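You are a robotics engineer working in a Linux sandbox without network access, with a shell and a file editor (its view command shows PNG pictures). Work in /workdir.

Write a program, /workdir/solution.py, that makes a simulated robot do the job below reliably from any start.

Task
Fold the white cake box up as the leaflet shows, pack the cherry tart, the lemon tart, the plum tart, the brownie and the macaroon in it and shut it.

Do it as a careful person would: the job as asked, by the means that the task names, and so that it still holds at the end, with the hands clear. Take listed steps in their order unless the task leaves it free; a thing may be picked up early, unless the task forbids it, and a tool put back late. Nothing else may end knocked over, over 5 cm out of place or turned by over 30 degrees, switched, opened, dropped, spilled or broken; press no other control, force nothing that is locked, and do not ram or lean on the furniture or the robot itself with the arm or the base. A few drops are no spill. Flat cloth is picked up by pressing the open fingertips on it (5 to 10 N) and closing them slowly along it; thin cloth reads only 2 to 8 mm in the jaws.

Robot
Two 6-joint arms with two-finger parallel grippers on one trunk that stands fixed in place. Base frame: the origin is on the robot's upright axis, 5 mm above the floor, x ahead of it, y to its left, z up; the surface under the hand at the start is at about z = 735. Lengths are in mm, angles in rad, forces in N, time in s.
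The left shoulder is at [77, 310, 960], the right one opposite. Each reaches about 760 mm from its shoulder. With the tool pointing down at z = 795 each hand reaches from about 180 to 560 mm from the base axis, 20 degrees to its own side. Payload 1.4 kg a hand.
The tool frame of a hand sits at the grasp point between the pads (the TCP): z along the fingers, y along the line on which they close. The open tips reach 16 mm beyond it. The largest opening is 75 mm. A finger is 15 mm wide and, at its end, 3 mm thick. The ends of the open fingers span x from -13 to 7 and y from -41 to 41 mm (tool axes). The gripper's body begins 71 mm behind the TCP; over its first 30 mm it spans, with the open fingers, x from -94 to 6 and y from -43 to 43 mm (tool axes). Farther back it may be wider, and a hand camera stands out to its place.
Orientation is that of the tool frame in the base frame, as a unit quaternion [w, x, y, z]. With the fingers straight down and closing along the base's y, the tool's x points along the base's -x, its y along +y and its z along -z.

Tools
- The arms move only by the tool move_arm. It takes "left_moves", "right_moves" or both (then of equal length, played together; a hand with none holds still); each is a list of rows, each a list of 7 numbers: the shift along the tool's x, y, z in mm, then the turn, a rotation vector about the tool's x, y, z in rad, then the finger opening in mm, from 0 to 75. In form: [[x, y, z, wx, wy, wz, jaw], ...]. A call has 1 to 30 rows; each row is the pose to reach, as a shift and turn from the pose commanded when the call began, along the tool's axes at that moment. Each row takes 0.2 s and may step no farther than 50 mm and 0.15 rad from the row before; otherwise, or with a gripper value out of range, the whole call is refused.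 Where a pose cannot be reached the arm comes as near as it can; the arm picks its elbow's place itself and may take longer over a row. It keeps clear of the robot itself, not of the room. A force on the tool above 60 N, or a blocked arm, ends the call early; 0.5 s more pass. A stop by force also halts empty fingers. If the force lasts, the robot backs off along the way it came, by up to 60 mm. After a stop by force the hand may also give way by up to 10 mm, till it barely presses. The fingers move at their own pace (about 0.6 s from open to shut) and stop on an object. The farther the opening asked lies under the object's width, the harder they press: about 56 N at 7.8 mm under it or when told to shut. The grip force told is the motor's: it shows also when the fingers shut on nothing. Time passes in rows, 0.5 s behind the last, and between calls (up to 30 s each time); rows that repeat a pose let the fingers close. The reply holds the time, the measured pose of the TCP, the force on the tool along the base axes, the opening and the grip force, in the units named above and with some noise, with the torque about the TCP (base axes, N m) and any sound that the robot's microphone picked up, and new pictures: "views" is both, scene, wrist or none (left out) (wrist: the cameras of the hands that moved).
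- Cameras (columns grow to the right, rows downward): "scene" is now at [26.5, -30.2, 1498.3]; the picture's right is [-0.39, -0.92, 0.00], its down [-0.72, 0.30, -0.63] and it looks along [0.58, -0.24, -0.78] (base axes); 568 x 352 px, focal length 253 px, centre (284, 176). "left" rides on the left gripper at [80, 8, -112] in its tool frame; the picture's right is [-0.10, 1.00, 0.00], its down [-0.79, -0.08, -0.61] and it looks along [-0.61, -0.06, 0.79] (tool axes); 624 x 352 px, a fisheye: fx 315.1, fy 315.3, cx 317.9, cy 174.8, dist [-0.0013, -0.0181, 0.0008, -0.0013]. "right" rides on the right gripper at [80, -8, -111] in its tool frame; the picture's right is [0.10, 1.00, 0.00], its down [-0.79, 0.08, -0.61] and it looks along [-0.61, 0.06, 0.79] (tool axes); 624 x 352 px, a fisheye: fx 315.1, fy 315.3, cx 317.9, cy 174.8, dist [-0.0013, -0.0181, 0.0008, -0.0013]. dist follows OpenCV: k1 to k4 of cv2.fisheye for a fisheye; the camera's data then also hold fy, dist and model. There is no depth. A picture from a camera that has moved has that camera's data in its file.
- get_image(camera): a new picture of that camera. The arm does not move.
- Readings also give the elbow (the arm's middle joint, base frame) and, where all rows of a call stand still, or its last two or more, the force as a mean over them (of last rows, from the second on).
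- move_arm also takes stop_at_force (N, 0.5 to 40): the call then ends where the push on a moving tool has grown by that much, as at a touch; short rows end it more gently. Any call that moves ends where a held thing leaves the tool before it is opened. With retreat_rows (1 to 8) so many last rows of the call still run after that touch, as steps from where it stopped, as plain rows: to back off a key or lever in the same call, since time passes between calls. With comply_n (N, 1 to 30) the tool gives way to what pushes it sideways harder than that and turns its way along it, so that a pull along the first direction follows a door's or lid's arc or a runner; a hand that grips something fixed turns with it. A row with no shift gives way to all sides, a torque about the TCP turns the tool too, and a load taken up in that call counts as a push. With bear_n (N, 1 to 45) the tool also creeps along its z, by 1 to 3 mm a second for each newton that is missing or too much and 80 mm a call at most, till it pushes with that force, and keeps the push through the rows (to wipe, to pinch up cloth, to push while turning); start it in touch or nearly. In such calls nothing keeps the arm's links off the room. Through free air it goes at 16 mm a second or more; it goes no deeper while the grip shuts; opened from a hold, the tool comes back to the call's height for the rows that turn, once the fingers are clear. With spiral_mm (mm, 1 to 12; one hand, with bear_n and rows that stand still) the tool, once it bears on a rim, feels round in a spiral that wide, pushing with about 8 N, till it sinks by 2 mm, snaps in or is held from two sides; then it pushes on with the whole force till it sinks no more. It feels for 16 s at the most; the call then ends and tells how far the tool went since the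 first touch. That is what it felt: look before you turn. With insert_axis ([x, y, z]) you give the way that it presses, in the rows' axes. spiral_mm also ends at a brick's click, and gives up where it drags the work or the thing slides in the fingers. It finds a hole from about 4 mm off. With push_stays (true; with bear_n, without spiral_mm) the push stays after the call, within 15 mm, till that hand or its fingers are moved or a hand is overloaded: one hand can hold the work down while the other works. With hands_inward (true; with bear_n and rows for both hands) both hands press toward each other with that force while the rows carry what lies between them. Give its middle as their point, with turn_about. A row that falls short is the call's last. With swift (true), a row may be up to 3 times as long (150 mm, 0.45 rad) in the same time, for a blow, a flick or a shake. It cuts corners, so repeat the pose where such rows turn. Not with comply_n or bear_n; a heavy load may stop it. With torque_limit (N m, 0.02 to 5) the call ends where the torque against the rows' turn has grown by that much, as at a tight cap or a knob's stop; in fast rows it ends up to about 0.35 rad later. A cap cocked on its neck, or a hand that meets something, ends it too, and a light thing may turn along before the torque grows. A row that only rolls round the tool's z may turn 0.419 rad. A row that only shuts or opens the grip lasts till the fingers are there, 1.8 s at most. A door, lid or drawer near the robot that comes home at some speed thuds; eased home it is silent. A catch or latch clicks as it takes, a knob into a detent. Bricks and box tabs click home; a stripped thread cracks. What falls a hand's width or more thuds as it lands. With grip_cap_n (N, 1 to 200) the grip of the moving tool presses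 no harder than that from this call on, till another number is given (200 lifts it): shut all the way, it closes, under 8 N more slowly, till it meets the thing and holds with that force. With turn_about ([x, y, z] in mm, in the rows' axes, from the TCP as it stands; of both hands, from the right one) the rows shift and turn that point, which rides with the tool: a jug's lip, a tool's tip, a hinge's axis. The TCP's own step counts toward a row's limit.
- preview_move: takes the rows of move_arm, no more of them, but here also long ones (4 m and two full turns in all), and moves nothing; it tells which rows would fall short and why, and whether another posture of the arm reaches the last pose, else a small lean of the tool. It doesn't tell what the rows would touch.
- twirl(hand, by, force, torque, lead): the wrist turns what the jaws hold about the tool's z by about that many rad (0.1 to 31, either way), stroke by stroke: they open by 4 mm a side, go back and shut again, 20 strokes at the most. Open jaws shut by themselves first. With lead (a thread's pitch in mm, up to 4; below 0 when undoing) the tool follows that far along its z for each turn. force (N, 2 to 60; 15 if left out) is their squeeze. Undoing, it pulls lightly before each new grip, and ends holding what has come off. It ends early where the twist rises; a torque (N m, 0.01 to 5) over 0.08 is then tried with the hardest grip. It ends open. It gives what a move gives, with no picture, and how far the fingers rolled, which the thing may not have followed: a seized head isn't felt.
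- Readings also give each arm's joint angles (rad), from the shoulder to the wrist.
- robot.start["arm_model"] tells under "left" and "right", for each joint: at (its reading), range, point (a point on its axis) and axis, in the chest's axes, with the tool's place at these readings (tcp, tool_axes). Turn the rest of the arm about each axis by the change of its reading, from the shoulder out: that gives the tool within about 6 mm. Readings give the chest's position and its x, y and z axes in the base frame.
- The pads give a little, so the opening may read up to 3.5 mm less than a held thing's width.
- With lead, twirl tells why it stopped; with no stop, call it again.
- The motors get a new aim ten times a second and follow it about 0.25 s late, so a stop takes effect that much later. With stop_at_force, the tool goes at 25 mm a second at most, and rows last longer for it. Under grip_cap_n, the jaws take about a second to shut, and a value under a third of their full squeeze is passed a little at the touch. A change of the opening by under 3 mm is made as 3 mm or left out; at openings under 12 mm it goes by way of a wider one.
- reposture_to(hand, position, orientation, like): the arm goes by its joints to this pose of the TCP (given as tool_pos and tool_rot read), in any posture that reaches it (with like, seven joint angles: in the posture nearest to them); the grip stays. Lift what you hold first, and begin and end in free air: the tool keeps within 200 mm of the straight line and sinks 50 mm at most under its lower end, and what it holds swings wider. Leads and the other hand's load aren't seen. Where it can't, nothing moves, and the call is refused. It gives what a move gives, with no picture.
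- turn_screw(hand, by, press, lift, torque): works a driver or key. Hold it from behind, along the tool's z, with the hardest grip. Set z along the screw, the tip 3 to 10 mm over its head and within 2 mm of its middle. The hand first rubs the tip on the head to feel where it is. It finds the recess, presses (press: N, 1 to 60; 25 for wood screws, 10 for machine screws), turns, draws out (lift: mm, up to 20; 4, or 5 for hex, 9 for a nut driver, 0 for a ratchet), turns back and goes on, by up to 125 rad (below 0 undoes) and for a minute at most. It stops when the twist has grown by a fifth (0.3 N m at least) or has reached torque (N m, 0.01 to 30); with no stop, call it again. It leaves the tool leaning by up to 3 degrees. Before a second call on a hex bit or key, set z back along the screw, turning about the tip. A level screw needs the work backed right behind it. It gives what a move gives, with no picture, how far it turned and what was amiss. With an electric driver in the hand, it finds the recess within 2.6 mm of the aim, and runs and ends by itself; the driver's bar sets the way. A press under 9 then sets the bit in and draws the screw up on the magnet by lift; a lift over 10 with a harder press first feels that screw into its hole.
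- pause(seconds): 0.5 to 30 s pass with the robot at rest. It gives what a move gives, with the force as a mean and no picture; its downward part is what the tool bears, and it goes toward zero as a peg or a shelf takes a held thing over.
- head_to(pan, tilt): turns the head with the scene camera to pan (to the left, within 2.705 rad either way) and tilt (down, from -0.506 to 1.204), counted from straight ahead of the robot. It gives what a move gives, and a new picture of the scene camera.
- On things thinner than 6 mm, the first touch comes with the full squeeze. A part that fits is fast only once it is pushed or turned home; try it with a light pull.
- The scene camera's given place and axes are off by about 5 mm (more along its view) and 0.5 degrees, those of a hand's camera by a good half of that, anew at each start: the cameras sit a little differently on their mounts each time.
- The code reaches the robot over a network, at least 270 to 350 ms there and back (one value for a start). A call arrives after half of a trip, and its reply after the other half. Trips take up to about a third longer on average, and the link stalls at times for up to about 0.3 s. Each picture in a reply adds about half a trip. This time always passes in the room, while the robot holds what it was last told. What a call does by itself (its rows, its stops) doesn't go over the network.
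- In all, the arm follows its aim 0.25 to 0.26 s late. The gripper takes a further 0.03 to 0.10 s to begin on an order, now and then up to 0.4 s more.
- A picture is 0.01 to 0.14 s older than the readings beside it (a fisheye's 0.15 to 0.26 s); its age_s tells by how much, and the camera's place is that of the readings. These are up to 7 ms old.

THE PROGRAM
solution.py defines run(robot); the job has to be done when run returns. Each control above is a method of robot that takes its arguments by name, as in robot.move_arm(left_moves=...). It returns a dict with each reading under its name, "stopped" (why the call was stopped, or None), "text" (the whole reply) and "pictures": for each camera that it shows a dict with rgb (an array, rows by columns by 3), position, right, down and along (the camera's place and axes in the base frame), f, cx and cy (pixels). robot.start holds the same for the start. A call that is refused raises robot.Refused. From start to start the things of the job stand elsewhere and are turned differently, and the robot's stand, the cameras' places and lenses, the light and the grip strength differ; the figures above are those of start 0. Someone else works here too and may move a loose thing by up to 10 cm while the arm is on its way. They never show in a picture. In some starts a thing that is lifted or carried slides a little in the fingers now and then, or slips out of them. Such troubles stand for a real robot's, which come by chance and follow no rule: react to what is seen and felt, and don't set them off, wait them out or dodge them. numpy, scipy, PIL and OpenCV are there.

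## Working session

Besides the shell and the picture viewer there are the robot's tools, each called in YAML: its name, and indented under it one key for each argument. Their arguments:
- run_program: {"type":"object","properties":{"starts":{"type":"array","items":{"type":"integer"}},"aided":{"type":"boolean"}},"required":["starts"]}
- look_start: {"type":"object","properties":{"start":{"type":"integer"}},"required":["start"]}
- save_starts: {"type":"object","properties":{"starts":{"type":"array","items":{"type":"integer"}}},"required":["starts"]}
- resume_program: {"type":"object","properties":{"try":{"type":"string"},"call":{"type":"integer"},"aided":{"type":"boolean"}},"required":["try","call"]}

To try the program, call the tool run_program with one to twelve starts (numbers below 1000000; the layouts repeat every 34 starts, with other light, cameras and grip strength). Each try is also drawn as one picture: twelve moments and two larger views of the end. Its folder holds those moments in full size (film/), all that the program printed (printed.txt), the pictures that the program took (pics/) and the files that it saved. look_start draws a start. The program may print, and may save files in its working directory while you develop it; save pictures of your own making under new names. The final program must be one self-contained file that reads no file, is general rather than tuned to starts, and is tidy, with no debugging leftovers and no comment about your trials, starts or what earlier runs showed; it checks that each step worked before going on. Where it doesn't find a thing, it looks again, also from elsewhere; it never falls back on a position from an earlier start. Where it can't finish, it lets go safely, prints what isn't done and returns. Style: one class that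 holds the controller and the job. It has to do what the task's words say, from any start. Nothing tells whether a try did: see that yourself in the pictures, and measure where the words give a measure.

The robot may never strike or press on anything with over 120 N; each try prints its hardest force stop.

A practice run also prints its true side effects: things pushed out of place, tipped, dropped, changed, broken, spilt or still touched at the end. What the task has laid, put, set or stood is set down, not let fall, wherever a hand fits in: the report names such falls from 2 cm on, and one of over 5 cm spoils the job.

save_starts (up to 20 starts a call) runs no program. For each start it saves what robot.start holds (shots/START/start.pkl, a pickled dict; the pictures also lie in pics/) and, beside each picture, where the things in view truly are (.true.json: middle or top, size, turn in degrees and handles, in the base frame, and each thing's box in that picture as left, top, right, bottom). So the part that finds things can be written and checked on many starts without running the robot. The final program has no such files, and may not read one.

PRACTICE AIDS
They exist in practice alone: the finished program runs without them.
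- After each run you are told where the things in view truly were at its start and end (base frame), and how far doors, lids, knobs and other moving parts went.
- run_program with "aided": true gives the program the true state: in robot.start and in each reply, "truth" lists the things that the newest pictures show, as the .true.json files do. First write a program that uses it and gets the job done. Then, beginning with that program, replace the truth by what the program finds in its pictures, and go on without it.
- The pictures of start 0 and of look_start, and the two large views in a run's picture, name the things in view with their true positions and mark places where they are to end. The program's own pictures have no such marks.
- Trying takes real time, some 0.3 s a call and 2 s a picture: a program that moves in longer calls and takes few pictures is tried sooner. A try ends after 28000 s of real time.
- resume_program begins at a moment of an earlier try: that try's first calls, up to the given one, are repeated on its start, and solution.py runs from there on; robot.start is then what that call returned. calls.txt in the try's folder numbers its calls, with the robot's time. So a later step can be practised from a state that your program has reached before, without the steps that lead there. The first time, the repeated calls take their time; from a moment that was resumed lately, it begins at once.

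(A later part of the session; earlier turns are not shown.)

```bash
cd /workdir/dev; python3 - <<'E'
def rep(old,new):
    global t
    assert old in t, old
    t=t.replace(old,new)
p='p6_pack.py'; t=open(p).read()
rep('''        return Way(pose(R, grasp[:3] + (11 + grasp.pitch / 12 + height) * UP) @ pose(p=5 * UP - TIP), float(jaw))''',
'''        point = np.add(grasp[:3], [*polar(-grasp.short, grasp.heading), 11 + grasp.pitch / 12 + height])
        return Way(pose(R, point) @ pose(p=5 * UP - TIP), float(jaw))''')
rep("def grasps(hand, place, pitch, step):","def grasps(hand, place, pitch, short, step):")
rep("Grasp(*place[:3], natural + turn, pitch)","Grasp(*place[:3], natural + turn, pitch, short)")
rep("            hand, pitch = option\n","            hand, (pitch, short) = option\n")
rep("self.grasps(hand, place, pitch, 90","self.grasps(hand, place, pitch, short, 90")
rep("min(pitch, 48), 15)","min(pitch, 48), short, 15)")
rep("product(hands, (25, 35, 15, 44, 5, 52, 59))","product(hands, [(pitch, 0) for pitch in (25, 35, 15, 44, 5, 52, 59)] + [(59, 6), (59, 11)])")
open(p,'w').write(t)
p='p0_head.py'; t=open(p).read()
rep('''# How a hand holds a pastry: the place of its foot, the way the fingers point and how far they lean.
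Grasp = namedtuple('Grasp', 'x y z heading pitch')''','''# How a hand holds a pastry: the place of its foot, the way the fingers point, how far they lean and fall short of its middle.
Grasp = namedtuple('Grasp', 'x y z heading pitch short')''')
open(p,'w').write(t)
p='dbg.py'; t=open(p).read()
rep("        s.note(robot.start);","        s.rims=s.rim_points(s.clicks>1); s.note(robot.start);")
rep("if 'inner' not in changed and s.angle('inner')>70: s.clicks=2","if s.angle('inner')>70: s.clicks=2")
open(p,'w').write(t)
E
cd ..; dev/mk.sh; time W=500 dev/fk.sh 0 7 22 16; grep -h PACK /tmp/fk_0.txt /tmp/fk_7.txt
```

```text
== 0:  53 SLIDE [ 450.2 -250.8 178.6] -> [ 460. -125. 193.]; 53 grip (sideR r+1/0/0) 15 of 15;104 SLIDE [ 460. -125. 193.] -> [ 460. -100. 177.];104 grip (sideR r+1/0/0) 15 of 15;122 SLIDE [ 460. -100. 177.] -> [ 475. -100. 201.];122 grip (sideR r+1/0/0) 15 of 15;139 SLIDE [ 475. -100. 201.] -> [ 460. -100. 177.];139 grip (sideR r+1/0/0) 15 of 15;206 END t 816 cpu 28;
== 7:  20 SLIDE [ 468.2 -308.7 159.5] -> [ 415. -125. 185.]; 20 grip (sideR r+1/0/0) 15 of 15;109 SLIDE [ 415. -125. 185.] -> [ 415. -175. 193.];109 grip (sideR r+1/0/0) 13 of 13;125 SLIDE [ 415. -175. 193.] -> [430. -75. 177.];125 grip (sideR r+1/0/0) 15 of 15;190 END t 762 cpu 38;
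== 22:  11 SLIDE [456. 54.8 165.4] -> [415. -75. 185.]; 11 grip (sideR r+1/-35/0) 15 of 15; 86 SLIDE [415. -75. 185.] -> [505. -75. 169.]; 86 grip (sideR r+1/0/0) 15 of 15;112 SLIDE [505. -75. 169.] -> [415. -50. 209.];112 grip (sideR r+1/0/0) 17 of 17;127 SLIDE [415. -50. 209.] -> [415. -50. 185.];127 grip (sideR r+1/0/0) 15 of 15;187 END t 763 cpu 51;
== 16:  5 DRAG [501.4 -21.4 182. ] -> [435.9 76.9 182. ]; 16 SLIDE [435.9 76.9 182. ] -> [490. -75. 161.]; 16 grip (sideL l+1/-35/28) 5 of 15; 21 grip None 1 of 15; 24 SLIDE [451.5 34.4 176. ] -> [490. -75. 161.]; 24 grip None 1 of 15; 26 SLIDE [451.5 34.4 176. ] -> [490. -75. 161.]; 26 grip None 1 of 15; 28 SLIDE [451.5 34.4 176. ] -> [490. -75. 161.]; 28 grip None 1 of 15; 29 END t 124 cpu 56;
144 PACK THE CHERRY TART (left (750 150 746 -15 59 11) (507 -141 737 -90 48 11)) room 11 cpu 0
152 PACK THE LEMON TART (left (738 72 746 -15 59 0) (511 -71 737 -90 48 0)) room 8 cpu 0
162 PACK THE PLUM TART (right (726 -8 746 30 59 11) (413 -65 737 120 48 11)) room 11 cpu 0
172 PACK THE BROWNIE (left (671 126 746 -5 44 0) (409 -135 737 -15 44 0)) room 20 cpu 0
181 PACK THE MACAROON (left (660 38 746 -30 44 0) (460 -103 737 0 44 0)) room 26 cpu 0
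129 PACK THE CHERRY TART (left (704 108 757 -15 59 11) (477 -116 748 -90 48 11)) room 11 cpu 0
137 PACK THE LEMON TART (left (686 31 757 -30 52 0) (481 -46 748 -90 48 0)) room 8 cpu 1
147 PACK THE PLUM TART (right (668 -50 757 30 44 0) (383 -40 748 105 44 0)) room 17 cpu 1
156 PACK THE BROWNIE (left (628 88 757 -3 35 0) (379 -110 748 -30 35 0)) room 20 cpu 0
165 PACK THE MACAROON (left (605 3 757 -30 35 0) (430 -78 748 0 35 0)) room 26 cpu 0
real	1m37.637s
user	2m52.820s
sys	0m0.587s
```

```bash
cd /workdir/dev; python3 - <<'E'
def rep(old,new):
    global t
    assert old in t, old
    t=t.replace(old,new)
p='p5_plan.py'; t=open(p).read()
rep('''        """Draws the flat blank under a fingertip to the nearest place where the step has ample room."""
        shifts = np.array(sorted(product(range(-120, 121, 15), range(-120, 121, 15), [0]), key=np.linalg.norm))[1:]
''','''        """Draws the box under a fingertip to a place near by where the step has room."""
        shifts = np.array([shift for shift in product(range(-120, 121, 15), range(-120, 121, 15), [0]) if any(shift)])
        shifts = shifts[np.argsort(np.linalg.norm(shifts, axis=1) + np.linalg.norm(self.x[PLACE] + shifts - WORKPLACE, axis=1) / 2)]
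''')
rep("            if best > 1.4:","            if best > 1.3:")
rep('''        points = self.obstacles(box=False)

        def ways(option):
            hand, lean = option
            spot = self.box_points().mean(0) + (CARD / 2 + .1 * lean) * UP
''','''        points = self.obstacles()

        def ways(option):
            hand, lean = option
            spot = apply(self.box(), [0, 60, CARD + .1 * lean])
''')
rep("the arms reach the flat box","the arms reach the box"); rep("the flat box is out of reach","the box is out of reach")
rep("            if max(self.angle('sideR'), self.angle('sideL')) < 70:\n","            if self.slide_grip([self.x[PLACE]] * 2)[0] is None or self.failures == 2:\n")
open(p,'w').write(t)
E
cd ..; dev/mk.sh; time W=700 dev/fk.sh 16 1 3 14
```

```text
== 16:  2 grip None 1 of 2; 4 DRAG [501.4 -21.4 182. ] -> [484. 48.3 182. ]; 14 grip (sideR r+1/0/0) 2 of 2; 14 SLIDE [484. 48.3 182. ] -> [460. 0. 161.]; 14 grip (sideR r+1/0/0) 15 of 15; 55 grip (sideR r+1/0/0) 2 of 2; 55 SLIDE [460. 0. 161.] -> [460. -75. 193.]; 55 grip (sideR r+1/0/0) 17 of 17; 94 grip (sideR r+1/0/0) 2 of 2; 94 SLIDE [460. -75. 193.] -> [505. 25. 177.]; 94 grip (sideR r+1/0/0) 15 of 15;107 grip (sideR r+1/0/0) 2 of 2;107 SLIDE [505. 25. 177.] -> [ 475. -200. 169.];107 grip (sideR r+1/0/0) 13 of 13;125 grip (sideR r+1/0/0) 2 of 2;125 SLIDE [ 475. -200. 169.] -> [ 460. -100. 201.];125 grip (sideR r+1/0/0) 17 of 17;142 grip (sideR r+1/0/0) 2 of 2;142 SLIDE [ 460. -100. 201.] -> [
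== 1:  2 grip None 1 of 2; 4 DRAG [ 502.6 -192. 198.1] -> [ 462.6 -192. 198.1]; 13 grip (sideR r+1/0/0) 2 of 2; 13 SLIDE [ 462.6 -192. 198.1] -> [ 415. -175. 193.]; 13 grip (sideR r+1/0/0) 13 of 13;124 grip (sideR r+1/0/0) 2 of 2;124 SLIDE [ 415. -175. 193.] -> [ 415. -100. 177.];124 grip (sideR r+1/0/0) 15 of 15;186 END t 759 cpu 43;
== 3:  41 grip (sideR r+1/0/0) 2 of 2; 41 SLIDE [ 355.2 -300.5 202.2] -> [ 385. -225. 185.]; 41 grip (sideR r+1/0/0) 15 of 15; 77 grip (sideR r+1/0/0) 2 of 2; 77 SLIDE [ 385. -225. 185.] -> [ 475. -275. 177.]; 77 grip (sideR r+1/0/0) 13 of 13;106 grip (sideR r+1/0/0) 2 of 2;106 SLIDE [ 475. -275. 177.] -> [ 340. -225. 201.];106 grip (sideL r+1/0/0) 15 of 15;136 grip (sideL r+1/0/0) 2 of 2;136 SLIDE [ 340. -225. 201.] -> [ 385. -150. 169.];136 grip (sideL r+1/0/0) 17 of 17;201 END t 799 cpu 60;
== 14:  21 grip (sideR r+1/0/0) 2 of 2; 21 SLIDE [ 393.3 -280.4 165.6] -> [ 400. -225. 169.]; 21 grip (sideR r+1/0/0) 13 of 13; 55 grip (sideR r+1/0/0) 2 of 2; 55 SLIDE [ 400. -225. 169.] -> [ 340. -225. 185.]; 55 grip (sideR r+1/0/0) 15 of 15; 82 grip (sideR r+1/0/0) 2 of 2; 82 SLIDE [ 340. -225. 185.] -> [ 400. -225. 153.]; 82 grip (sideR r+1/0/0) 17 of 17;100 grip (sideR r+1/0/0) 2 of 2;100 SLIDE [ 400. -225. 153.] -> [ 370. -200. 185.];100 grip (sideR r+1/0/0) 17 of 17;112 grip (sideR r+1/0/0) 2 of 2;112 SLIDE [ 370. -200. 185.] -> [ 355. -250. 185.];112 grip (sideR r+1/0/0) 13 of 13;142 grip (sideR r+1/0/0) 2 of 2;142 SLIDE [ 355. -250. 185.] -> [ 415. -150. 169.];142 grip (sideR r+1/0/0) 15 o
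real	2m12.207s
user	3m49.339s
sys	0m0.599s
```

```bash
cd /workdir; sed -i "s/g,p=super().slide_grip(path); s.say(/g,p=super().slide_grip(path); len(path)>2 and s.say(/" dev/dbg.py; dev/mk.sh
```

```text
(no output)
```

run_program:
  starts: [25,26,27,28]
  aided: true

```text
start 25: the program ran to its end; ended at 1098 s after 243 calls; force stops 1, the hardest at 94 N; side effects: none; picture: runs/068_start25/film.png
truly, at the start (base frame, mm): white cake box middle [487.0, -136.0, 745.0], turned 157.0 degrees; cherry tart middle [609.0, 199.0, 767.0], turned 9.0 degrees; white cake box inside top [486.0, -137.0, 747.0], turned 157.0 degrees; lemon tart middle [530.0, 187.0, 767.0], turned 46.0 degrees; plum tart middle [451.0, 175.0, 767.0], turned 83.0 degrees; brownie middle [563.0, 267.0, 768.0], turned 17.0 degrees; macaroon middle [474.0, 254.0, 768.0], turned 9.0 degrees; white cake box right side middle [379.0, -90.0, 745.0], turned to 0.0 degrees (shut 90.0, open 0.0); white cake box right back ear middle [338.0, -189.0, 745.0], turned to 0.0 degrees (shut 90.0, open 0.0); white cake box right front ear middle [421.0, 10.0, 745.0], turned to 0.0 degrees (shut 90.0, open 0.0); white cake box back wall middle [446.0, -235.0, 745.0], turned to -0.0 degrees (shut 90.0, open 0.0); white cake box right lid wing middle [306.0, -290.0, 745.0], turned to 0.0 degrees (shut 90.0, open 0.0); white cake box front wall middle [528.0, -37.0, 745.0], turned to -0.0 degrees (shut 90.0, open 0.0); cooling board middle [524.0, 224.0, 750.0], turned 99.0 degrees; white cake box lid middle [407.0, -329.0, 745.0], turned to 0.0 degrees (shut 90.0, open 0.0); white cake box wall top middle [538.0, -15.0, 745.0], turned to -0.0 degrees (shut 90.0, open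 0.0)
truly, at the end (base frame, mm): white cake box middle [433.0, -62.0, 745.0], turned 177.0 degrees; cherry tart middle [478.0, -104.0, 758.0], turned -21.0 degrees; white cake box inside top [433.0, -64.0, 747.0], turned 177.0 degrees; lemon tart middle [486.0, -33.0, 758.0], turned 61.0 degrees; plum tart middle [384.0, -100.0, 758.0], turned 69.0 degrees; brownie middle [378.0, -27.0, 759.0], turned 0.0 degrees; macaroon middle [432.0, -66.0, 759.0], turned -2.0 degrees; white cake box lid flap middle [427.0, -163.0, 956.0], turned to -0.7 degrees (shut 90.0, open 0.0); white cake box right lid wing middle [335.0, -148.0, 860.0], turned to 86.5 degrees (shut 90.0, open 0.0); white cake box lid middle [427.0, -169.0, 859.0], turned to 42.8 degrees (shut 90.0, open 0.0); white cake box right back ear middle [355.0, -142.0, 766.0], turned to 88.1 degrees (shut 90.0, open 0.0); white cake box back wall middle [427.0, -161.0, 761.0], turned to 50.8 degrees (shut 90.0, open 0.0); white cake box left lid wing middle [521.0, -158.0, 860.0], turned to 85.1 degrees (shut 90.0, open 0.0); cooling board middle [524.0, 224.0, 750.0], turned 99.0 degrees
truly, parts that move: white cake box right side turns from 90 (shut) to 0 (open) degrees: 0 at the start, 0 to 144.9 on the way, 89.6 at the end; white cake box right back ear turns from 90 (shut) to 0 (open) degrees: 0 at the start, -19.2 to 169.3 on the way, 88.1 at the end; white cake box right front ear turns from 90 (shut) to 0 (open) degrees: 0 at the start, -18.9 to 145.6 on the way, 89.5 at the end; white cake box back wall turns from 90 (shut) to 0 (open) degrees: -0 at the start, -1.2 to 91.1 on the way, 50.8 at the end; white cake box right lid wing turns from 90 (shut) to 0 (open) degrees: 0 at the start, 0 to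 155.6 on the way, 86.5 at the end; white cake box front wall turns from 90 (shut) to 0 (open) degrees: -0 at the start, -0.1 to 92.6 on the way, 89.3 at the end; white cake box lid turns from 90 (shut) to 0 (open) degrees: 0 at the start, -1.2 to 78.9 on the way, 42.8 at the end; white cake box wall top turns from 90 (shut) to 0 (open) degrees: -0 at the start, -0.1 to 130.4 on the way, 94 at the end
The box is folded, packed and shut.

start 26: the program ran to its end; ended at 1177 s after 257 calls; force stops 0; side effects: none; picture: runs/068_start26/film.png
truly, at the start (base frame, mm): white cake box middle [478.0, -201.0, 739.0], turned -165.0 degrees; cherry tart middle [501.0, 255.0, 760.0], turned 151.0 degrees; white cake box inside top [478.0, -203.0, 740.0], turned -165.0 degrees; lemon tart middle [570.0, 216.0, 760.0], turned -172.0 degrees; plum tart middle [640.0, 176.0, 760.0], turned -135.0 degrees; brownie middle [495.0, 173.0, 761.0], turned 159.0 degrees; macaroon middle [573.0, 128.0, 762.0], turned 151.0 degrees; white cake box right front ear middle [337.0, -125.0, 739.0], turned to 0.0 degrees (shut 90.0, open 0.0); white cake box wall top middle [445.0, -74.0, 739.0], turned to -0.0 degrees (shut 90.0, open 0.0); white cake box inner wall middle [439.0, -52.0, 739.0], turned to 0.0 degrees (shut 90.0, open 0.0); white cake box front wall middle [451.0, -98.0, 739.0], turned to -0.0 degrees (shut 90.0, open 0.0); white cake box right side middle [365.0, -231.0, 739.0], turned to 0.0 degrees (shut 90.0, open 0.0); white cake box right back ear middle [392.0, -334.0, 739.0], turned to 0.0 degrees (shut 90.0, open 0.0); white cake box left front ear middle [564.0, -67.0, 739.0], turned to 0.0 degrees (shut 90.0, open 0.0); white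 cake box back wall middle [505.0, -305.0, 739.0], turned to -0.0 degrees (shut 90.0, open 0.0); white cake box left side middle [591.0, -172.0, 739.0], turned to 0.0 degrees (shut 90.0, open 0.0)
truly, at the end (base frame, mm): white cake box middle [440.0, -87.0, 739.0], turned 178.0 degrees; cherry tart middle [487.0, -122.0, 751.0], turned 106.0 degrees; white cake box inside top [440.0, -89.0, 740.0], turned 178.0 degrees; lemon tart middle [491.0, -54.0, 751.0], turned 128.0 degrees; plum tart middle [384.0, -120.0, 751.0], turned -136.0 degrees; brownie middle [385.0, -51.0, 752.0], turned -178.0 degrees; macaroon middle [441.0, -89.0, 753.0], turned 150.0 degrees; white cake box right lid wing middle [345.0, -153.0, 846.0], turned to 85.9 degrees (shut 90.0, open 0.0); white cake box lid flap middle [438.0, -141.0, 941.0], turned to -7.4 degrees (shut 90.0, open 0.0); white cake box lid middle [437.0, -171.0, 849.0], turned to 56.2 degrees (shut 90.0, open 0.0); white cake box right back ear middle [364.0, -168.0, 759.0], turned to 89.1 degrees (shut 90.0, open 0.0); white cake box back wall middle [437.0, -186.0, 755.0], turned to 53.1 degrees (shut 90.0, open 0.0); white cake box left lid wing middle [531.0, -158.0, 846.0], turned to 87.5 degrees (shut 90.0, open 0.0)
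truly, parts that move: white cake box right front ear turns from 90 (shut) to 0 (open) degrees: 0 at the start, -20.1 to 148.9 on the way, 89.5 at the end; white cake box wall top turns from 90 (shut) to 0 (open) degrees: -0 at the start, -0.1 to 118.2 on the way, 82.2 at the end; white cake box inner wall turns from 90 (shut) to 0 (open) degrees: 0 at the start, 0 to 108 on the way, 96.7 at the end; white cake box front wall turns from 90 (shut) to 0 (open) degrees: -0 at the start, -0.1 to 92.2 on the way, 89.3 at the end; white cake box right side turns from 90 (shut) to 0 (open) degrees: 0 at the start, 0 to 145.4 on the way, 89.6 at the end; white cake box right back ear turns from 90 (shut) to 0 (open) degrees: 0 at the start, -20.4 to 172 on the way, 89.1 at the end; white cake box left front ear turns from 90 (shut) to 0 (open) degrees: 0 at the start, -19.2 to 148.1 on the way, 89.5 at the end; white cake box back wall turns from 90 (shut) to 0 (open) degrees: -0 at the start, -1.6 to 90.7 on the way, 53.1 at the end
Not done: shut the lid.

start 27: the program ran to its end; ended at 435 s after 121 calls; force stops 0; side effects: none; picture: runs/068_start27/film.png
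truly, at the start (base frame, mm): white cake box middle [490.0, 3.0, 751.0], turned -142.0 degrees; cherry tart middle [563.0, 430.0, 773.0], turned 101.0 degrees; white cake box inside top [491.0, 2.0, 753.0], turned -142.0 degrees; lemon tart middle [577.0, 351.0, 773.0], turned 138.0 degrees; plum tart middle [591.0, 273.0, 773.0], turned 175.0 degrees; brownie middle [496.0, 381.0, 774.0], turned 109.0 degrees; macaroon middle [512.0, 293.0, 774.0], turned 101.0 degrees; white cake box right front ear middle [331.0, 16.0, 751.0], turned to -0.0 degrees (shut 90.0, open 0.0); white cake box right side middle [398.0, -69.0, 751.0], turned to -0.0 degrees (shut 90.0, open 0.0); white cake box wall top middle [409.0, 106.0, 751.0], turned to 0.0 degrees (shut 90.0, open 0.0); white cake box inner wall middle [395.0, 125.0, 751.0], turned to 0.0 degrees (shut 90.0, open 0.0); white cake box front wall middle [424.0, 87.0, 751.0], turned to -0.1 degrees (shut 90.0, open 0.0); white cake box right back ear middle [464.0, -153.0, 751.0], turned to 0.0 degrees (shut 90.0, open 0.0); cooling board middle [541.0, 344.0, 756.0], turned -169.0 degrees; white cake box left front ear middle [515.0, 161.0, 751.0], turned to -0.0 degrees (shut 90.0, open 0.0); white cake box back wall middle [556.0, -81.0, 751.0], turned to -0.0 degrees (shut 90.0, open 0.0)
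truly, at the end (base frame, mm): white cake box middle [501.0, 52.0, 751.0], turned -134.0 degrees; cherry tart middle [567.0, 446.0, 773.0], turned 98.0 degrees; white cake box inside top [502.0, 51.0, 753.0], turned -134.0 degrees; lemon tart middle [577.0, 368.0, 773.0], turned 134.0 degrees; plum tart middle [587.0, 288.0, 773.0], turned 172.0 degrees; brownie middle [497.0, 400.0, 774.0], turned 106.0 degrees; macaroon middle [509.0, 312.0, 774.0], turned 98.0 degrees; cooling board middle [540.0, 365.0, 756.0], turned -173.0 degrees; white cake box inner wall middle [390.0, 159.0, 751.0], turned to -0.0 degrees (shut 90.0, open 0.0); white cake box left front ear middle [504.0, 212.0, 753.0], turned to 1.2 degrees (shut 90.0, open 0.0); white cake box wall top middle [407.0, 143.0, 751.0], turned to -0.0 degrees (shut 90.0, open 0.0)
truly, parts that move: white cake box right front ear turns from 90 (shut) to 0 (open) degrees: -0 at the start, -7 to -0 on the way, -0.2 at the end; white cake box right side turns from 90 (shut) to 0 (open) degrees: -0 at the start, -0 to 137.4 on the way, 76.3 at the end; white cake box wall top turns from 90 (shut) to 0 (open) degrees: 0 at the start, 0 to 0 on the way, -0 at the end; white cake box inner wall turns from 90 (shut) to 0 (open) degrees: 0 at the start, 0 to 0 on the way, -0 at the end; white cake box front wall turns from 90 (shut) to 0 (open) degrees: -0.1 at the start, -0.1 to 0.1 on the way, 0 at the end; white cake box right back ear turns from 90 (shut) to 0 (open) degrees: 0 at the start, -7 to 0 on the way, -0.3 at the end; white cake box left front ear turns from 90 (shut) to 0 (open) degrees: -0 at the start, -0 to 2.6 on the way, 1.2 at the end; white cake box back wall turns from 90 (shut) to 0 (open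) degrees: -0 at the start, -0 to 0.1 on the way, -0 at the end
Not done: fold the other side up, fold the right back ear in, fold the left back ear in, fold the right front ear in, fold the left front ear in, crease the top of the front wall, fold the front wall up, roll the inner wall over and lock its tabs, fold the right wing in, fold the left wing in, fold the flap in, fold the back wall up, bring the box to where it can be shut, pack the cherry tart, pack the lemon tart, pack the plum tart, pack the brownie, pack the macaroon, shut the lid.

start 28: the program ran to its end; ended at 693 s after 146 calls; force stops 0; side effects: cake box lid is still touched; cake box flap is still touched; cake box right dust is still touched; picture: runs/068_start28/film.png
truly, at the start (base frame, mm): white cake box middle [420.0, -83.0, 749.0], turned -165.0 degrees; cherry tart middle [314.0, 300.0, 771.0], turned 163.0 degrees; white cake box inside top [421.0, -85.0, 751.0], turned -165.0 degrees; lemon tart middle [390.0, 276.0, 771.0], turned -160.0 degrees; plum tart middle [466.0, 252.0, 771.0], turned -123.0 degrees; brownie middle [325.0, 218.0, 772.0], turned 171.0 degrees; macaroon middle [411.0, 191.0, 772.0], turned 163.0 degrees; white cake box right front ear middle [279.0, -9.0, 749.0], turned to 0.0 degrees (shut 90.0, open 0.0); cooling board middle [379.0, 241.0, 754.0], turned -107.0 degrees; white cake box right side middle [307.0, -114.0, 749.0], turned to 0.0 degrees (shut 90.0, open 0.0); white cake box front wall middle [392.0, 21.0, 749.0], turned to -0.0 degrees (shut 90.0, open 0.0); white cake box wall top middle [386.0, 44.0, 749.0], turned to -0.0 degrees (shut 90.0, open 0.0); white cake box inner wall middle [379.0, 66.0, 749.0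], turned to 0.0 degrees (shut 90.0, open 0.0); white cake box right back ear middle [336.0, -217.0, 749.0], turned to 0.0 degrees (shut 90.0, open 0.0); white cake box left front ear middle [504.0, 53.0, 749.0], turned to 0.0 degrees (shut 90.0, open 0.0); white cake box back wall middle [449.0, -186.0, 749.0], turned to -0.0 degrees (shut 90.0, open 0.0)
truly, at the end (base frame, mm): white cake box middle [340.0, 18.0, 793.0], turned 139.0 degrees; cherry tart middle [314.0, 300.0, 771.0], turned 163.0 degrees; white cake box inside top [339.0, 17.0, 794.0], turned 139.0 degrees; lemon tart middle [390.0, 276.0, 771.0], turned -160.0 degrees; plum tart middle [466.0, 252.0, 771.0], turned -123.0 degrees; brownie middle [325.0, 218.0, 772.0], turned 171.0 degrees; macaroon middle [411.0, 191.0, 772.0], turned 163.0 degrees; white cake box lid flap middle [159.0, -221.0, 858.0], turned to 0.0 degrees (shut 90.0, open 0.0); white cake box left lid wing middle [293.0, -215.0, 808.0], turned to 0.1 degrees (shut 90.0, open 0.0); cooling board middle [379.0, 241.0, 754.0], turned -107.0 degrees; white cake box lid middle [216.0, -145.0, 837.0], turned to 0.1 degrees (shut 90.0, open 0.0); white cake box right front ear middle [344.0, 127.0, 816.0], turned to 89.5 degrees (shut 90.0, open 0.0); white cake box right side middle [276.0, 79.0, 839.0], turned to 88.4 degrees (shut 90.0, open 0.0); white cake box right lid wing middle [136.0, -80.0, 867.0], turned to 0.4 degrees (shut 90.0, open 0.0); white cake box left back ear middle [350.0, -94.0, 809.0], turned to 87.8 degrees (shut 90.0, open 0.0)
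truly, parts that move: white cake box right front ear turns from 90 (shut) to 0 (open) degrees: 0 at the start, -14.9 to 147.1 on the way, 89.5 at the end; white cake box right side turns from 90 (shut) to 0 (open) degrees: 0 at the start, 0 to 141.4 on the way, 88.4 at the end; white cake box front wall turns from 90 (shut) to 0 (open) degrees: -0 at the start, -0.1 to 91.4 on the way, 89.3 at the end; white cake box wall top turns from 90 (shut) to 0 (open) degrees: -0 at the start, -0.1 to 122.6 on the way, 80.7 at the end; white cake box inner wall turns from 90 (shut) to 0 (open) degrees: 0 at the start, 0 to 108.2 on the way, 98.2 at the end; white cake box right back ear turns from 90 (shut) to 0 (open) degrees: 0 at the start, -14.9 to 172 on the way, 88.6 at the end; white cake box left front ear turns from 90 (shut) to 0 (open) degrees: 0 at the start, -16.2 to 142.9 on the way, 89.5 at the end; white cake box back wall turns from 90 (shut) to 0 (open) degrees: -0 at the start, -1.3 to 1.2 on the way, 1.2 at the end
Not done: roll the inner wall over and lock its tabs, fold the right wing in, fold the left wing in, fold the flap in, fold the back wall up, bring the box to where it can be shut, pack the cherry tart, pack the lemon tart, pack the plum tart, pack the brownie, pack the macaroon, shut the lid.
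```

```bash
cd /workdir; ls runs | tail -8; wc -l dev/*.py; cat dev/nt.sh; dev/nt.sh 068_25 | tail -60
```

```text
064_start24
065_start24
066_start24
067_start24
068_start25
068_start26
068_start27
068_start28
    19 dev/an1.py
    31 dev/an2.py
    38 dev/an3.py
    29 dev/an4.py
    33 dev/an5.py
    15 dev/an6.py
    19 dev/an_arms.py
    67 dev/base0.py
    17 dev/cam.py
    99 dev/dbg.py
    10 dev/e_ear.py
     6 dev/e_part.py
    17 dev/e_roll.py
     9 dev/e_x.py
    37 dev/earsim.py
     1 dev/exp.py
    15 dev/exp1.py
    27 dev/exp_arms.py
    15 dev/exp_click.py
    15 dev/exp_horn.py
    30 dev/exp_lift.py
    23 dev/exp_lift2.py
    15 dev/exp_pack.py
    34 dev/exp_roll.py
    79 dev/exp_shut.py
    36 dev/exp_stroke.py
    27 dev/exp_stroke2.py
    15 dev/exp_tuck.py
    49 dev/fake.py
    14 dev/jt.py
    49 dev/kin.py
  1988 dev/lib.py
    10 dev/logs.py
    15 dev/lp.py
    13 dev/mont.py
    18 dev/ortho.py
    24 dev/ov.py
   306 dev/p0_head.py
   313 dev/p1_arm.py
   279 dev/p2_see.py
    92 dev/p3_survey.py
   399 dev/p4_fold.py
   164 dev/p5_plan.py
   198 dev/p6_pack.py
    75 dev/p7_shut.py
    63 dev/p8_job.py
    20 dev/pd.py
    43 dev/pd2.py
    17 dev/pd3.py
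    16 dev/reach.py
    10 dev/t_drag.py
    19 dev/t_pack.py
    11 dev/t_see.py
    13 dev/tab.py
    11 dev/tips.py
   143 dev/vis.py
  5150 total
#!/bin/bash
# compact notes: nt.sh RUN_START [from] [to]
r=${1%_*}; n=${1#*_}
sed -E 's/ ?ERR box\[[^]]*\] -?[0-9.]+ t0//; s/  +/ /g; s/\[ /[/g' /workdir/runs/${r}_start$n/notes.txt | grep -vE '^ ?[0-9]+ see 0\.(7[2-9]|[89][0-9]) *$' | awk -v a=${2:-0} -v b=${3:-9999} '$1>=a && $1<=b' | cut -c1-${W:-170}
157 bend flap plan 74 jaw 37 w 37 g 0.1
158 see 0.66 flap=25 
159 bend flap plan 112 jaw 37 w 37 g 0.1
160 see 0.65 flap=58 
160 SLIDE [427. -80.2 192.8] -> [385. -250. 169.]
160 grip (sideR r+1/0/0) 15 of 15
161 see 0.81 ERR top 82/94 ERR inner 98/85
164 see 0.82 ERR top 82/94 ERR inner 98/85
164 FOLD THE BACK WALL UP ((left 30 25 -60 38) (wingL r-1/-9/33)) room 15 cpu 10
167 see 0.89 ERR top 82/94 ERR inner 98/85
169 see 0.53 ERR top 82/94 ERR inner 98/85
172 see 0.63 back=34 ERR top 82/94 ERR inner 98/85
176 SLIDE [386.9 -249.5 169.6] -> [430. -75. 177.]
176 grip (sideR r+1/0/0) 13 of 13
177 see 0.83 ERR top 82/94 ERR inner 98/85
180 see 0.82 ERR top 82/94 ERR inner 98/85
180 BRING THE BOX TO WHERE IT CAN BE SHUT (l+1/0/8 r-1/0/22) room 30 cpu 1
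180 PACK THE CHERRY TART (left (598 202 756 -15 35 0) (476 -115 745 -45 35 0)) room 30 cpu 0
182 see 0.70 
183 cherry tart at [604. 199.] err [-6. 0. -2. 0.] tilt 0
184 cherry tart at [607. 197.] err [-2. -2. -4. 0.] tilt 0
186 see 0.75 ERR top 82/94 ERR inner 98/85
188 cherry tart in [476. -116.] err [-4. 1. -0. 0.] tilt 0
188 PACK THE LEMON TART (left (525 189 754 -15 25 0) (481 -48 745 0 25 0)) room 23 cpu 0
191 see 0.64 
192 lemon tart at [522. 188.] err [-8. 1. 0. 0.] tilt 0
193 lemon tart at [523. 188.] err [-7. 1. -1. 0.] tilt 0
195 see 0.82 ERR top 82/94 ERR inner 98/85
197 lemon tart in [482. -44.] err [-6. 2. 0. 0.] tilt 0
197 PACK THE PLUM TART (left (447 176 754 -15 25 0) (379 -111 746 -30 25 0)) room 29 cpu 0
199 see 0.64 
200 plum tart at [445. 177.] err [-6. 2. -2. 0.] tilt 0
201 plum tart at [444. 178.] err [-7. 3. -2. 0.] tilt 0
203 see 0.75 ERR top 82/94 ERR inner 98/85
205 plum tart in [380. -112.] err [-6. 1. -0. 0.] tilt 0
205 PACK THE BROWNIE (left (564 272 754 26 25 0) (383 -42 746 0 25 0)) room 33 cpu 0
207 see 0.68 
208 brownie at [562. 269.] err [-1. 2. -6. 1.] tilt 0
209 brownie at [566. 270.] err [3. 3. -9. -1.] tilt 0
211 see 0.79 ERR top 82/94 ERR inner 98/85
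213 brownie in [382. -39.] err [2. 1. -2. 0.] tilt 0
213 PACK THE MACAROON (left (471 259 754 0 25 0) (431 -79 745 -15 25 0)) room 23 cpu 0
215 see 0.67 
216 macaroon at [470. 255.] err [-4. 1. -2. 0.] tilt 0
217 macaroon at [469. 255.] err [-5. 1. -2. 0.] tilt 0
219 see 0.76 ERR top 82/94 ERR inner 98/85
221 macaroon in [430. -78.] err [-4. 1. 2. 0.] tilt 0
221 SHUT THE LID (l+1/0/8 r-1/0/22) room 31 cpu 0
223 see 0.49 
224 see 0.78 ERR top 82/94 ERR inner 98/85
228 see 0.68 lid=89 flap=59 ERR top 83/94 ERR inner 98/85 ERR lid 89/49
230 see 0.76 lid=60 flap=80 ERR top 83/94 ERR inner 98/85 ERR lid 60/50 ERR flap 80/58
235 see 0.67 back=87 lid=88 moved [-1.6 14.3 0.4] ERR top 83/94 ERR inner 98/85 ERR lid 88/73 ERR flap 80/-1
235 FAIL the lid does not stay down ['shut:1826']
238 see 0.78 back=76 lid=63 flap=81 ERR top 83/94 ERR inner 98/85 ERR flap 81/-1
238 SHUT THE LID (l+1/25/0 r-1/25/12) room 21 cpu 0
240 FAIL the box does not look as it should ['shut:1802', 'hover:1027', 'see:1937', 'see:870']
242 see 0.80 back=88 lid=110 flap=88 ERR top 83/94 ERR inner 98/85 ERR back 88/51 ERR lid 110/43
242 SHUT THE LID (l+1/-25/8 r-1/-25/12) room 20 cpu 0
243 END t 1098 cpu 128
```

```bash
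cd /workdir; cat dev/p7_shut.py dev/p8_job.py
```

```text
    # ------------------------------------------------------------------ shutting

    def behind(self, stance, point, lean=60, force=(0, 0), finger=1):
        """The lower (1) or upper (-1) fingertip of a wide open hand at a point (out, up) from the back crease."""
        return self.fingertip(self.crease('back'), stance, point, -lean, 75, force, finger * 37.5)

    def before(self, stance, point, force=(0, 0)):
        """The tip of a shut hand at a point (out, up) from the front crease."""
        return self.fingertip(self.crease('front'), stance, point, -45, 0, force)

    def lid_ways(self, stance):
        """The upper finger swings the lid over while the lower one comes to stand behind the box; follows it; leaves."""
        at = partial(self.behind, stance)
        arc = finer([(190, np.clip(self.angle('back') + .8 * self.angle('lid') - 8, 23, 62)), (170, 62), (80, 90)], 5)
        swing = [at(polar(*arc[0]) + [70, z], finger=-1) for z in (40, 0)] + [at(polar(*point), finger=-1) for point in arc]
        swing += [at((18, 8), force=(-1.5, 0)), at((2, 5), force=(-2, -1.5)), at((2, 2), force=(-2, -4))._replace(speed=30),
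                  at((2, 2), force=(-2, -18))]
        return swing, [at((2, 2), lean, (-2, -18)) for lean in (55, 50, 45, 41)], [at((2, 2), 41), at((30, 80), 45), at((90, 130), 45)]

    def shut_stances(self):
        points, chosen = self.obstacles(box=False), {}

        def room(rear):
            swing, follow, leave = self.lid_ways(rear)
            least = self.room('right', [*swing[::3], follow[-1], leave[-1]], points)
            if least > 0:
                own, chosen[rear] = self.roomiest(self.stances(['left'], (0, 25, -25), (8, 0, 18, 28)), lambda front: self.room(
                    'left', [self.before(front, point) for point in ((12, 24), (25, 130), (-40, 175), (-30, 43))], points, follow[-1]))
                least = min(least, own)
            return least

        least, rear = self.roomiest(self.stances(['right'], (0, 25, -25), (12, 0, 22)), room)
        return least, (chosen.get(rear), rear)

    def on_flap(self, distance, off=0.):
        """The point (out, up) from the front crease that lies off the flap's outer face, at a distance from its crease."""
        point = [0, PANELS['flap'][1][1] + distance, -off]
        return apply(inverse(self.crease('front')) @ self.box() @ self.panel_poses()['flap'], point)[1:]

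    def is_shut(self):
        return self.angle('back') > 80 and self.angle('back') + self.angle('lid') > 177

    def shut(self, choice):
        """One hand swings the lid over and stops the box; the other tucks the flap in and presses the lid home."""
        front, rear = choice
        at = partial(self.before, front)
        if self.is_shut():
            return
        self.park(*HANDS)
        self.hover('right', lambda: self.lid_ways(rear)[0][0])
        self.hover('left', lambda: at((25, 60)))
        self.move(left=[at((12, 24)), at((2, 24))], speed=60, hold=1)
        swing, follow, leave = self.lid_ways(rear)
        self.move(right=swing, speed=60, hold=2)
        self.loosen(back=(90, 2), lid=(max(46, self.angle('lid')), 6))
        self.see(self.move(left=[at((10, 26)), at((30, 70)), at((25, 130))], speed=80, hold=2, views='both'), 'lid', 'flap')
        self.move(left=[at(self.on_flap(20, 25) + [25, 0]), at(self.on_flap(18, 12)), at(self.on_flap(18)),
                        at((-10, 82), (-2, -1.2))], speed=60)
        for push in range(4):
            was = self.box()
            reply = self.move(left=[at((-15 - 2 * push, 66), (-3, -1.2))], speed=40, hold=3, views='both')
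            self.loosen(8, 2, back=(86, 3), lid=(77, 4), flap=(82, 8))
            self.see(reply, 'lid', 'flap')
            if self.on_flap(LENGTH['flap'])[0] < -5 and np.linalg.norm(gap(was, self.box())) < 6:
                break
        else:
            raise Trouble('the flap did not bend in behind the front wall')
        self.move(left=[at((-15, 45), (-3, -1.5))], speed=50, hold=2)
        self.move(right=follow, speed=60, hold=2)
        self.move(left=[at((-4, 50)), at((5, 60)), at((0, 90)), at((-30, 90)), at((-30, 45)), at((-30, 43), (0, -4))], speed=60, hold=3)
        self.move(left=[at((-30, 46)), at((20, 110))], speed=60)
        self.see(self.move(right=leave, left=[at((25, 110))], speed=60, hold=8, views='both'), 'back', 'lid')
        if not self.is_shut():
            raise Trouble('the lid does not stay down')

    # ------------------------------------------------------------------ the job

    def steps(self):
        def flap(what, name):
            return Step(what, [name], partial(self.flap_stance, name), partial(self.fold_flap, name))

        def ear(what, name):
            return Step(f'fold the {what} ear in', [PANELS[name][0], name], partial(self.ear_stances, name), partial(self.fold_ear, name))

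        def side(what, pick):
            return Step(what, ['sideR', 'sideL'], partial(self.side_stance, pick), lambda choice: self.fold_flap(*choice))

        return [side('fold one side up', max), side('fold the other side up', min),
                ear('right back', 'bearR'), ear('left back', 'bearL'), ear('right front', 'fearR'), ear('left front', 'fearL'),
                flap('crease the top of the front wall', 'top'), flap('fold the front wall up', 'front'),
                Step('roll the inner wall over and lock its tabs', ['front', 'inner'], self.roll_stances, self.double_wall),
                flap('fold the right wing in', 'wingR'), flap('fold the left wing in', 'wingL'), flap('fold the flap in', 'flap'),
                Step('fold the back wall up', ['back'], self.raise_stances, self.raise_back),
                Step('bring the box to where it can be shut', [], self.shut_stances, lambda _: None),
                *(Step(f'pack the {kind}', [], partial(self.pack_stances, kind), partial(self.pack, kind)) for kind in PASTRIES),
                Step('shut the lid', ['back', 'lid', 'flap'], self.shut_stances, self.shut)]

    def let_go(self):
        """Takes both hands off the work and parks them."""
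        for hand in sorted(HANDS, key=lambda each: np.linalg.norm(self.goal[each].push[:3])):
            try:
                self.lift_off(hand)
            except (Trouble, self.robot.Refused) as trouble:
                print(f'The {hand} hand could not be parked: {trouble}.')

    def look_again(self, creases):
        """Finds how the box is after a failure."""
        hand = HANDS[self.failures % 2] if len(self.calibrated) > 1 else 'right'
        self.see(self.travel(hand, self.vantage(hand, self.x[:3], 290), 75., hold=2, views='both'), *creases)

    def attempt(self, steps):
        """Does the first of the steps, with further tries if it fails. Tells whether it is done."""
        for self.failures in range(4):
            try:
                if self.failures:
                    self.look_again(steps[0].creases)
                steps[0].do(self.make_room(steps))
                return True
            except (Trouble, self.robot.Refused) as trouble:
                self.failed(steps[0], trouble)
        return False

    def failed(self, step, trouble):
        print(f'A try to {step.what} failed: {trouble}.')
        self.let_go()

    def work(self):
        try:
            self.survey()
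        except (Trouble, self.robot.Refused) as trouble:
            print(f'Nothing is done: {trouble}.')
        else:
            steps = self.steps()
            while steps and self.attempt(steps):
                steps.pop(0)
            print(f'Not done: {", ".join(step.what for step in steps)}.' if steps else 'The box is folded, packed and shut.')
        self.let_go()
```

```bash
cd /workdir; dev/nt.sh 068_26 | sed 's/ERR top [0-9/]* ERR inner [0-9/]*//' | tail -24; echo; dev/nt.sh 068_27 | tail -40; echo; dev/nt.sh 068_28 | tail -40
```

```text
210 brownie at [510. 161.] err [15. -12. -12. -2.] tilt 0
214 brownie in [401. -64.] err [14. -9. -4. -4.] tilt 0
214 PACK THE MACAROON (left (582 118 747 -15 25 0) (445 -104 738 -15 25 0)) room 22 cpu 0
217 macaroon at [580. 119.] err [7. -9. -2. 0.] tilt 0
218 macaroon at [580. 119.] err [7. -9. -2. 0.] tilt 0
222 macaroon in [444. -104.] err [1. -10. 3. 0.] tilt 0
222 SHUT THE LID (l+1/0/8 r-1/0/22) room 24 cpu 0
224 see 0.57 
229 see 0.83 lid=47 flap=51 moved [1.4 4.4 -0.3] 
231 see 0.86 lid=78 flap=94 moved [-1.3 -12.6 0. ] ERR flap 94/74
232 see 0.86 lid=79 flap=107 ERR flap 107/96
237 see 0.61 back=52 lid=49 moved [0. 10.5 -0.4] ERR flap 107/-7
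237 FAIL the lid does not stay down ['shut:1826']
239 FAIL the right camera cannot be brought to look at a place ['look_again:1861', 'vantage:619']
240 see 0.87 back=53 lid=48 flap=21 ERR flap 21/-7
240 SHUT THE LID (l+1/-25/0 r-1/-25/22) room 25 cpu 1
242 see 0.58 ERR flap 21/-7
244 see 0.78 ERR flap 21/-7
248 see 0.81 lid=60 flap=8 ERR back 90/83 ERR lid 60/68 ERR flap 8/-7
250 see 0.83 lid=85 flap=107 ERR flap 107/-2
255 see 0.59 back=51 lid=58 ERR flap 107/-7
255 FAIL the lid does not stay down ['shut:1826']
257 FAIL the right camera cannot be brought to look at a place ['look_again:1861', 'vantage:619']
257 END t 1177 cpu 129

 56 bend sideL plan 58 jaw 42 w 44 g 0.0
 57 see 0.81 sideL=1 
 60 bend sideL plan 59 jaw 42 w 43 g 0.1
 61 see 0.81 sideL=0 
 64 bend sideL plan 58 jaw 42 w 41 g 0.1
 65 see 0.82 sideL=0 
 68 bend sideL plan 58 jaw 42 w 43 g 0.0
 69 see 0.81 sideL=0 
 69 FAIL a flap springs back too far ['<lambda>:1838', 'fold_flap:1148']
 71 see 0.81 sideR=77 sideL=-0 
 71 FOLD THE OTHER SIDE UP (sideL l+1/-25/22) room 26 cpu 0
 74 bend sideL plan 58 jaw 42 w 44 g 0.0
 75 see 0.83 sideL=0 
 78 bend sideL plan 58 jaw 42 w 41 g 0.1
 79 see 0.83 sideL=1 
 81 bend sideL plan 59 jaw 42 w 44 g 0.0
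 82 see 0.82 sideL=1 
 85 bend sideL plan 59 jaw 42 w 43 g 0.2
 86 see 0.81 sideL=1 
 89 bend sideL plan 59 jaw 42 w 42 g 0.0
 90 see 0.82 sideL=1 
 93 bend sideL plan 59 jaw 42 w 43 g 0.1
 94 see 0.83 sideL=1 
 94 FAIL a flap springs back too far ['<lambda>:1838', 'fold_flap:1148']
 96 see 0.84 sideR=76 sideL=1 
 96 FOLD THE OTHER SIDE UP (sideL l+1/-25/22) room 27 cpu 0
101 bend sideL plan 59 jaw 42 w 44 g 0.0
102 see 0.83 sideL=2 moved [0.6 3.1 0.3] 
105 bend sideL plan 60 jaw 42 w 40 g 0.1
106 see 0.82 sideL=2 
109 bend sideL plan 61 jaw 41 w 42 g 0.1
110 see 0.82 sideL=3 
112 bend sideL plan 61 jaw 41 w 41 g 0.0
113 see 0.84 sideL=4 
115 bend sideL plan 62 jaw 41 w 42 g 0.1
116 see 0.84 sideL=3 
119 bend sideL plan 61 jaw 41 w 40 g 0.0
120 see 0.84 sideL=3 
120 FAIL a flap springs back too far ['<lambda>:1838', 'fold_flap:1148']
121 END t 435 cpu 22

102 see 0.94 top=14 
103 bend top plan 64 jaw 49 w 58 g 11.0
104 see 0.94 top=24 
105 bend top plan 79 jaw 45 w 51 g 9.2
106 see 0.93 top=30 
107 bend top plan 88 jaw 41 w 43 g 0.1
108 see 0.91 top=43 
110 bend top plan 135 jaw 25 w 25 g 0.0
111 see 0.88 top=69 
111 FOLD THE FRONT WALL UP r+1/0/0 room 21 cpu 0
113 bend front plan 41 jaw 33 w 48 g 14.1
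114 see 0.82 front=14 
115 bend front plan 65 jaw 44 w 54 g 11.0
116 see 0.81 front=22 
117 bend front plan 82 jaw 51 w 51 g 0.0
118 see 0.82 front=32 
118 ROLL THE INNER WALL OVER AND LOCK ITS TABS (r+1/-50/12 l+1/45/0) room 11 cpu 1
121 bend front plan 84 jaw 53 w 54 g 0.3
122 see 0.76 front=81 top=67 
122 [[27, 93], [62, 41]] -56 F [-0. -1. -0.] w 59.5 g 0.0 [82, 62, 2, 91, 92, 79, 78] [423.0, -88.0, 749.0] 0
123 [[-57, 39], [-13, -5]] -45 F [-1. 5. 17.] w 59.8 g 0.1 [91, 80, 8, 109, 109, 87, 87] [416.0, -99.0, 749.0] 0
124 [[-57, 39], [-13, -5]] -45 F [-1. 4. 19.] w 59.5 g 0.1 [82, 90, 8, 97, 97, 88, 88] [417.0, -102.0, 749.0] 0
125 [[-36, -3], [-11, -13]] -20 F [-3. 5. 29.] w 24.2 g 11.0 [88, 98, 59, 90, 90, 90, 90] [419.0, -100.0, 749.0] 0
126 [[-36, -3], [-11, -12]] -20 F [-2. 6. 30.] w 24.2 g 10.9 [88, 98, 59, 90, 90, 90, 90] [419.0, -100.0, 749.0] 0
128 [[-12, 5], [2, 4]] -4 F [-1. 1. -0.] w 10.8 g 47.1 [90, 71, 106, 90, 90, 90, 90] [420.0, -89.0, 750.0] 0
129 [[-23, 68], [19, 68]] 0 F [4. -5. 1.] w 39.7 g 0.0 [90, 70, 108, 90, 90, 90, 90] [426.0, -87.0, 750.0] 0
129 see 0.90 front=90 inner=110 moved [4.2 -0.1 0.2] ERR top 81/70
130 see 0.88 ERR top 81/70 ERR inner 98/108
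133 see 0.87 ERR top 81/70 ERR inner 98/107
133 FAIL the tabs did not click home ['double_wall:1340']
135 see 0.67 front=88 inner=110 ERR top 81/70
135 ROLL THE INNER WALL OVER AND LOCK ITS TABS (r+1/-50/12 l+1/45/0) room 11 cpu 1
137 see 0.80 ERR top 81/70
139 [[-8, 4], [3, 4]] -3 F [2. -3. 3.] w 8.7 g 55.0 [90, 72, 108, 90, '-', 88, 88] [425.0, -88.0, 753.0] 2
140 [[-20, 66], [22, 67]] 1 F [2. -1. -2.] w 39.7 g 0.1 [90, 72, 108, 90, '-', 88, 88] [431.0, -98.0, 809.0] 1
140 FAIL the box does not look as it should ['double_wall:1334', 'squeeze_home:1304', 'see:1937', 'see:870']
143 !! heard: click, click look_again
143 FAIL the box does not look as it should ['look_again:1861', 'see:1937', 'see:870']
145 FAIL the box does not look as it should ['look_again:1861', 'see:1937', 'see:870']
146 END t 692 cpu 82
```

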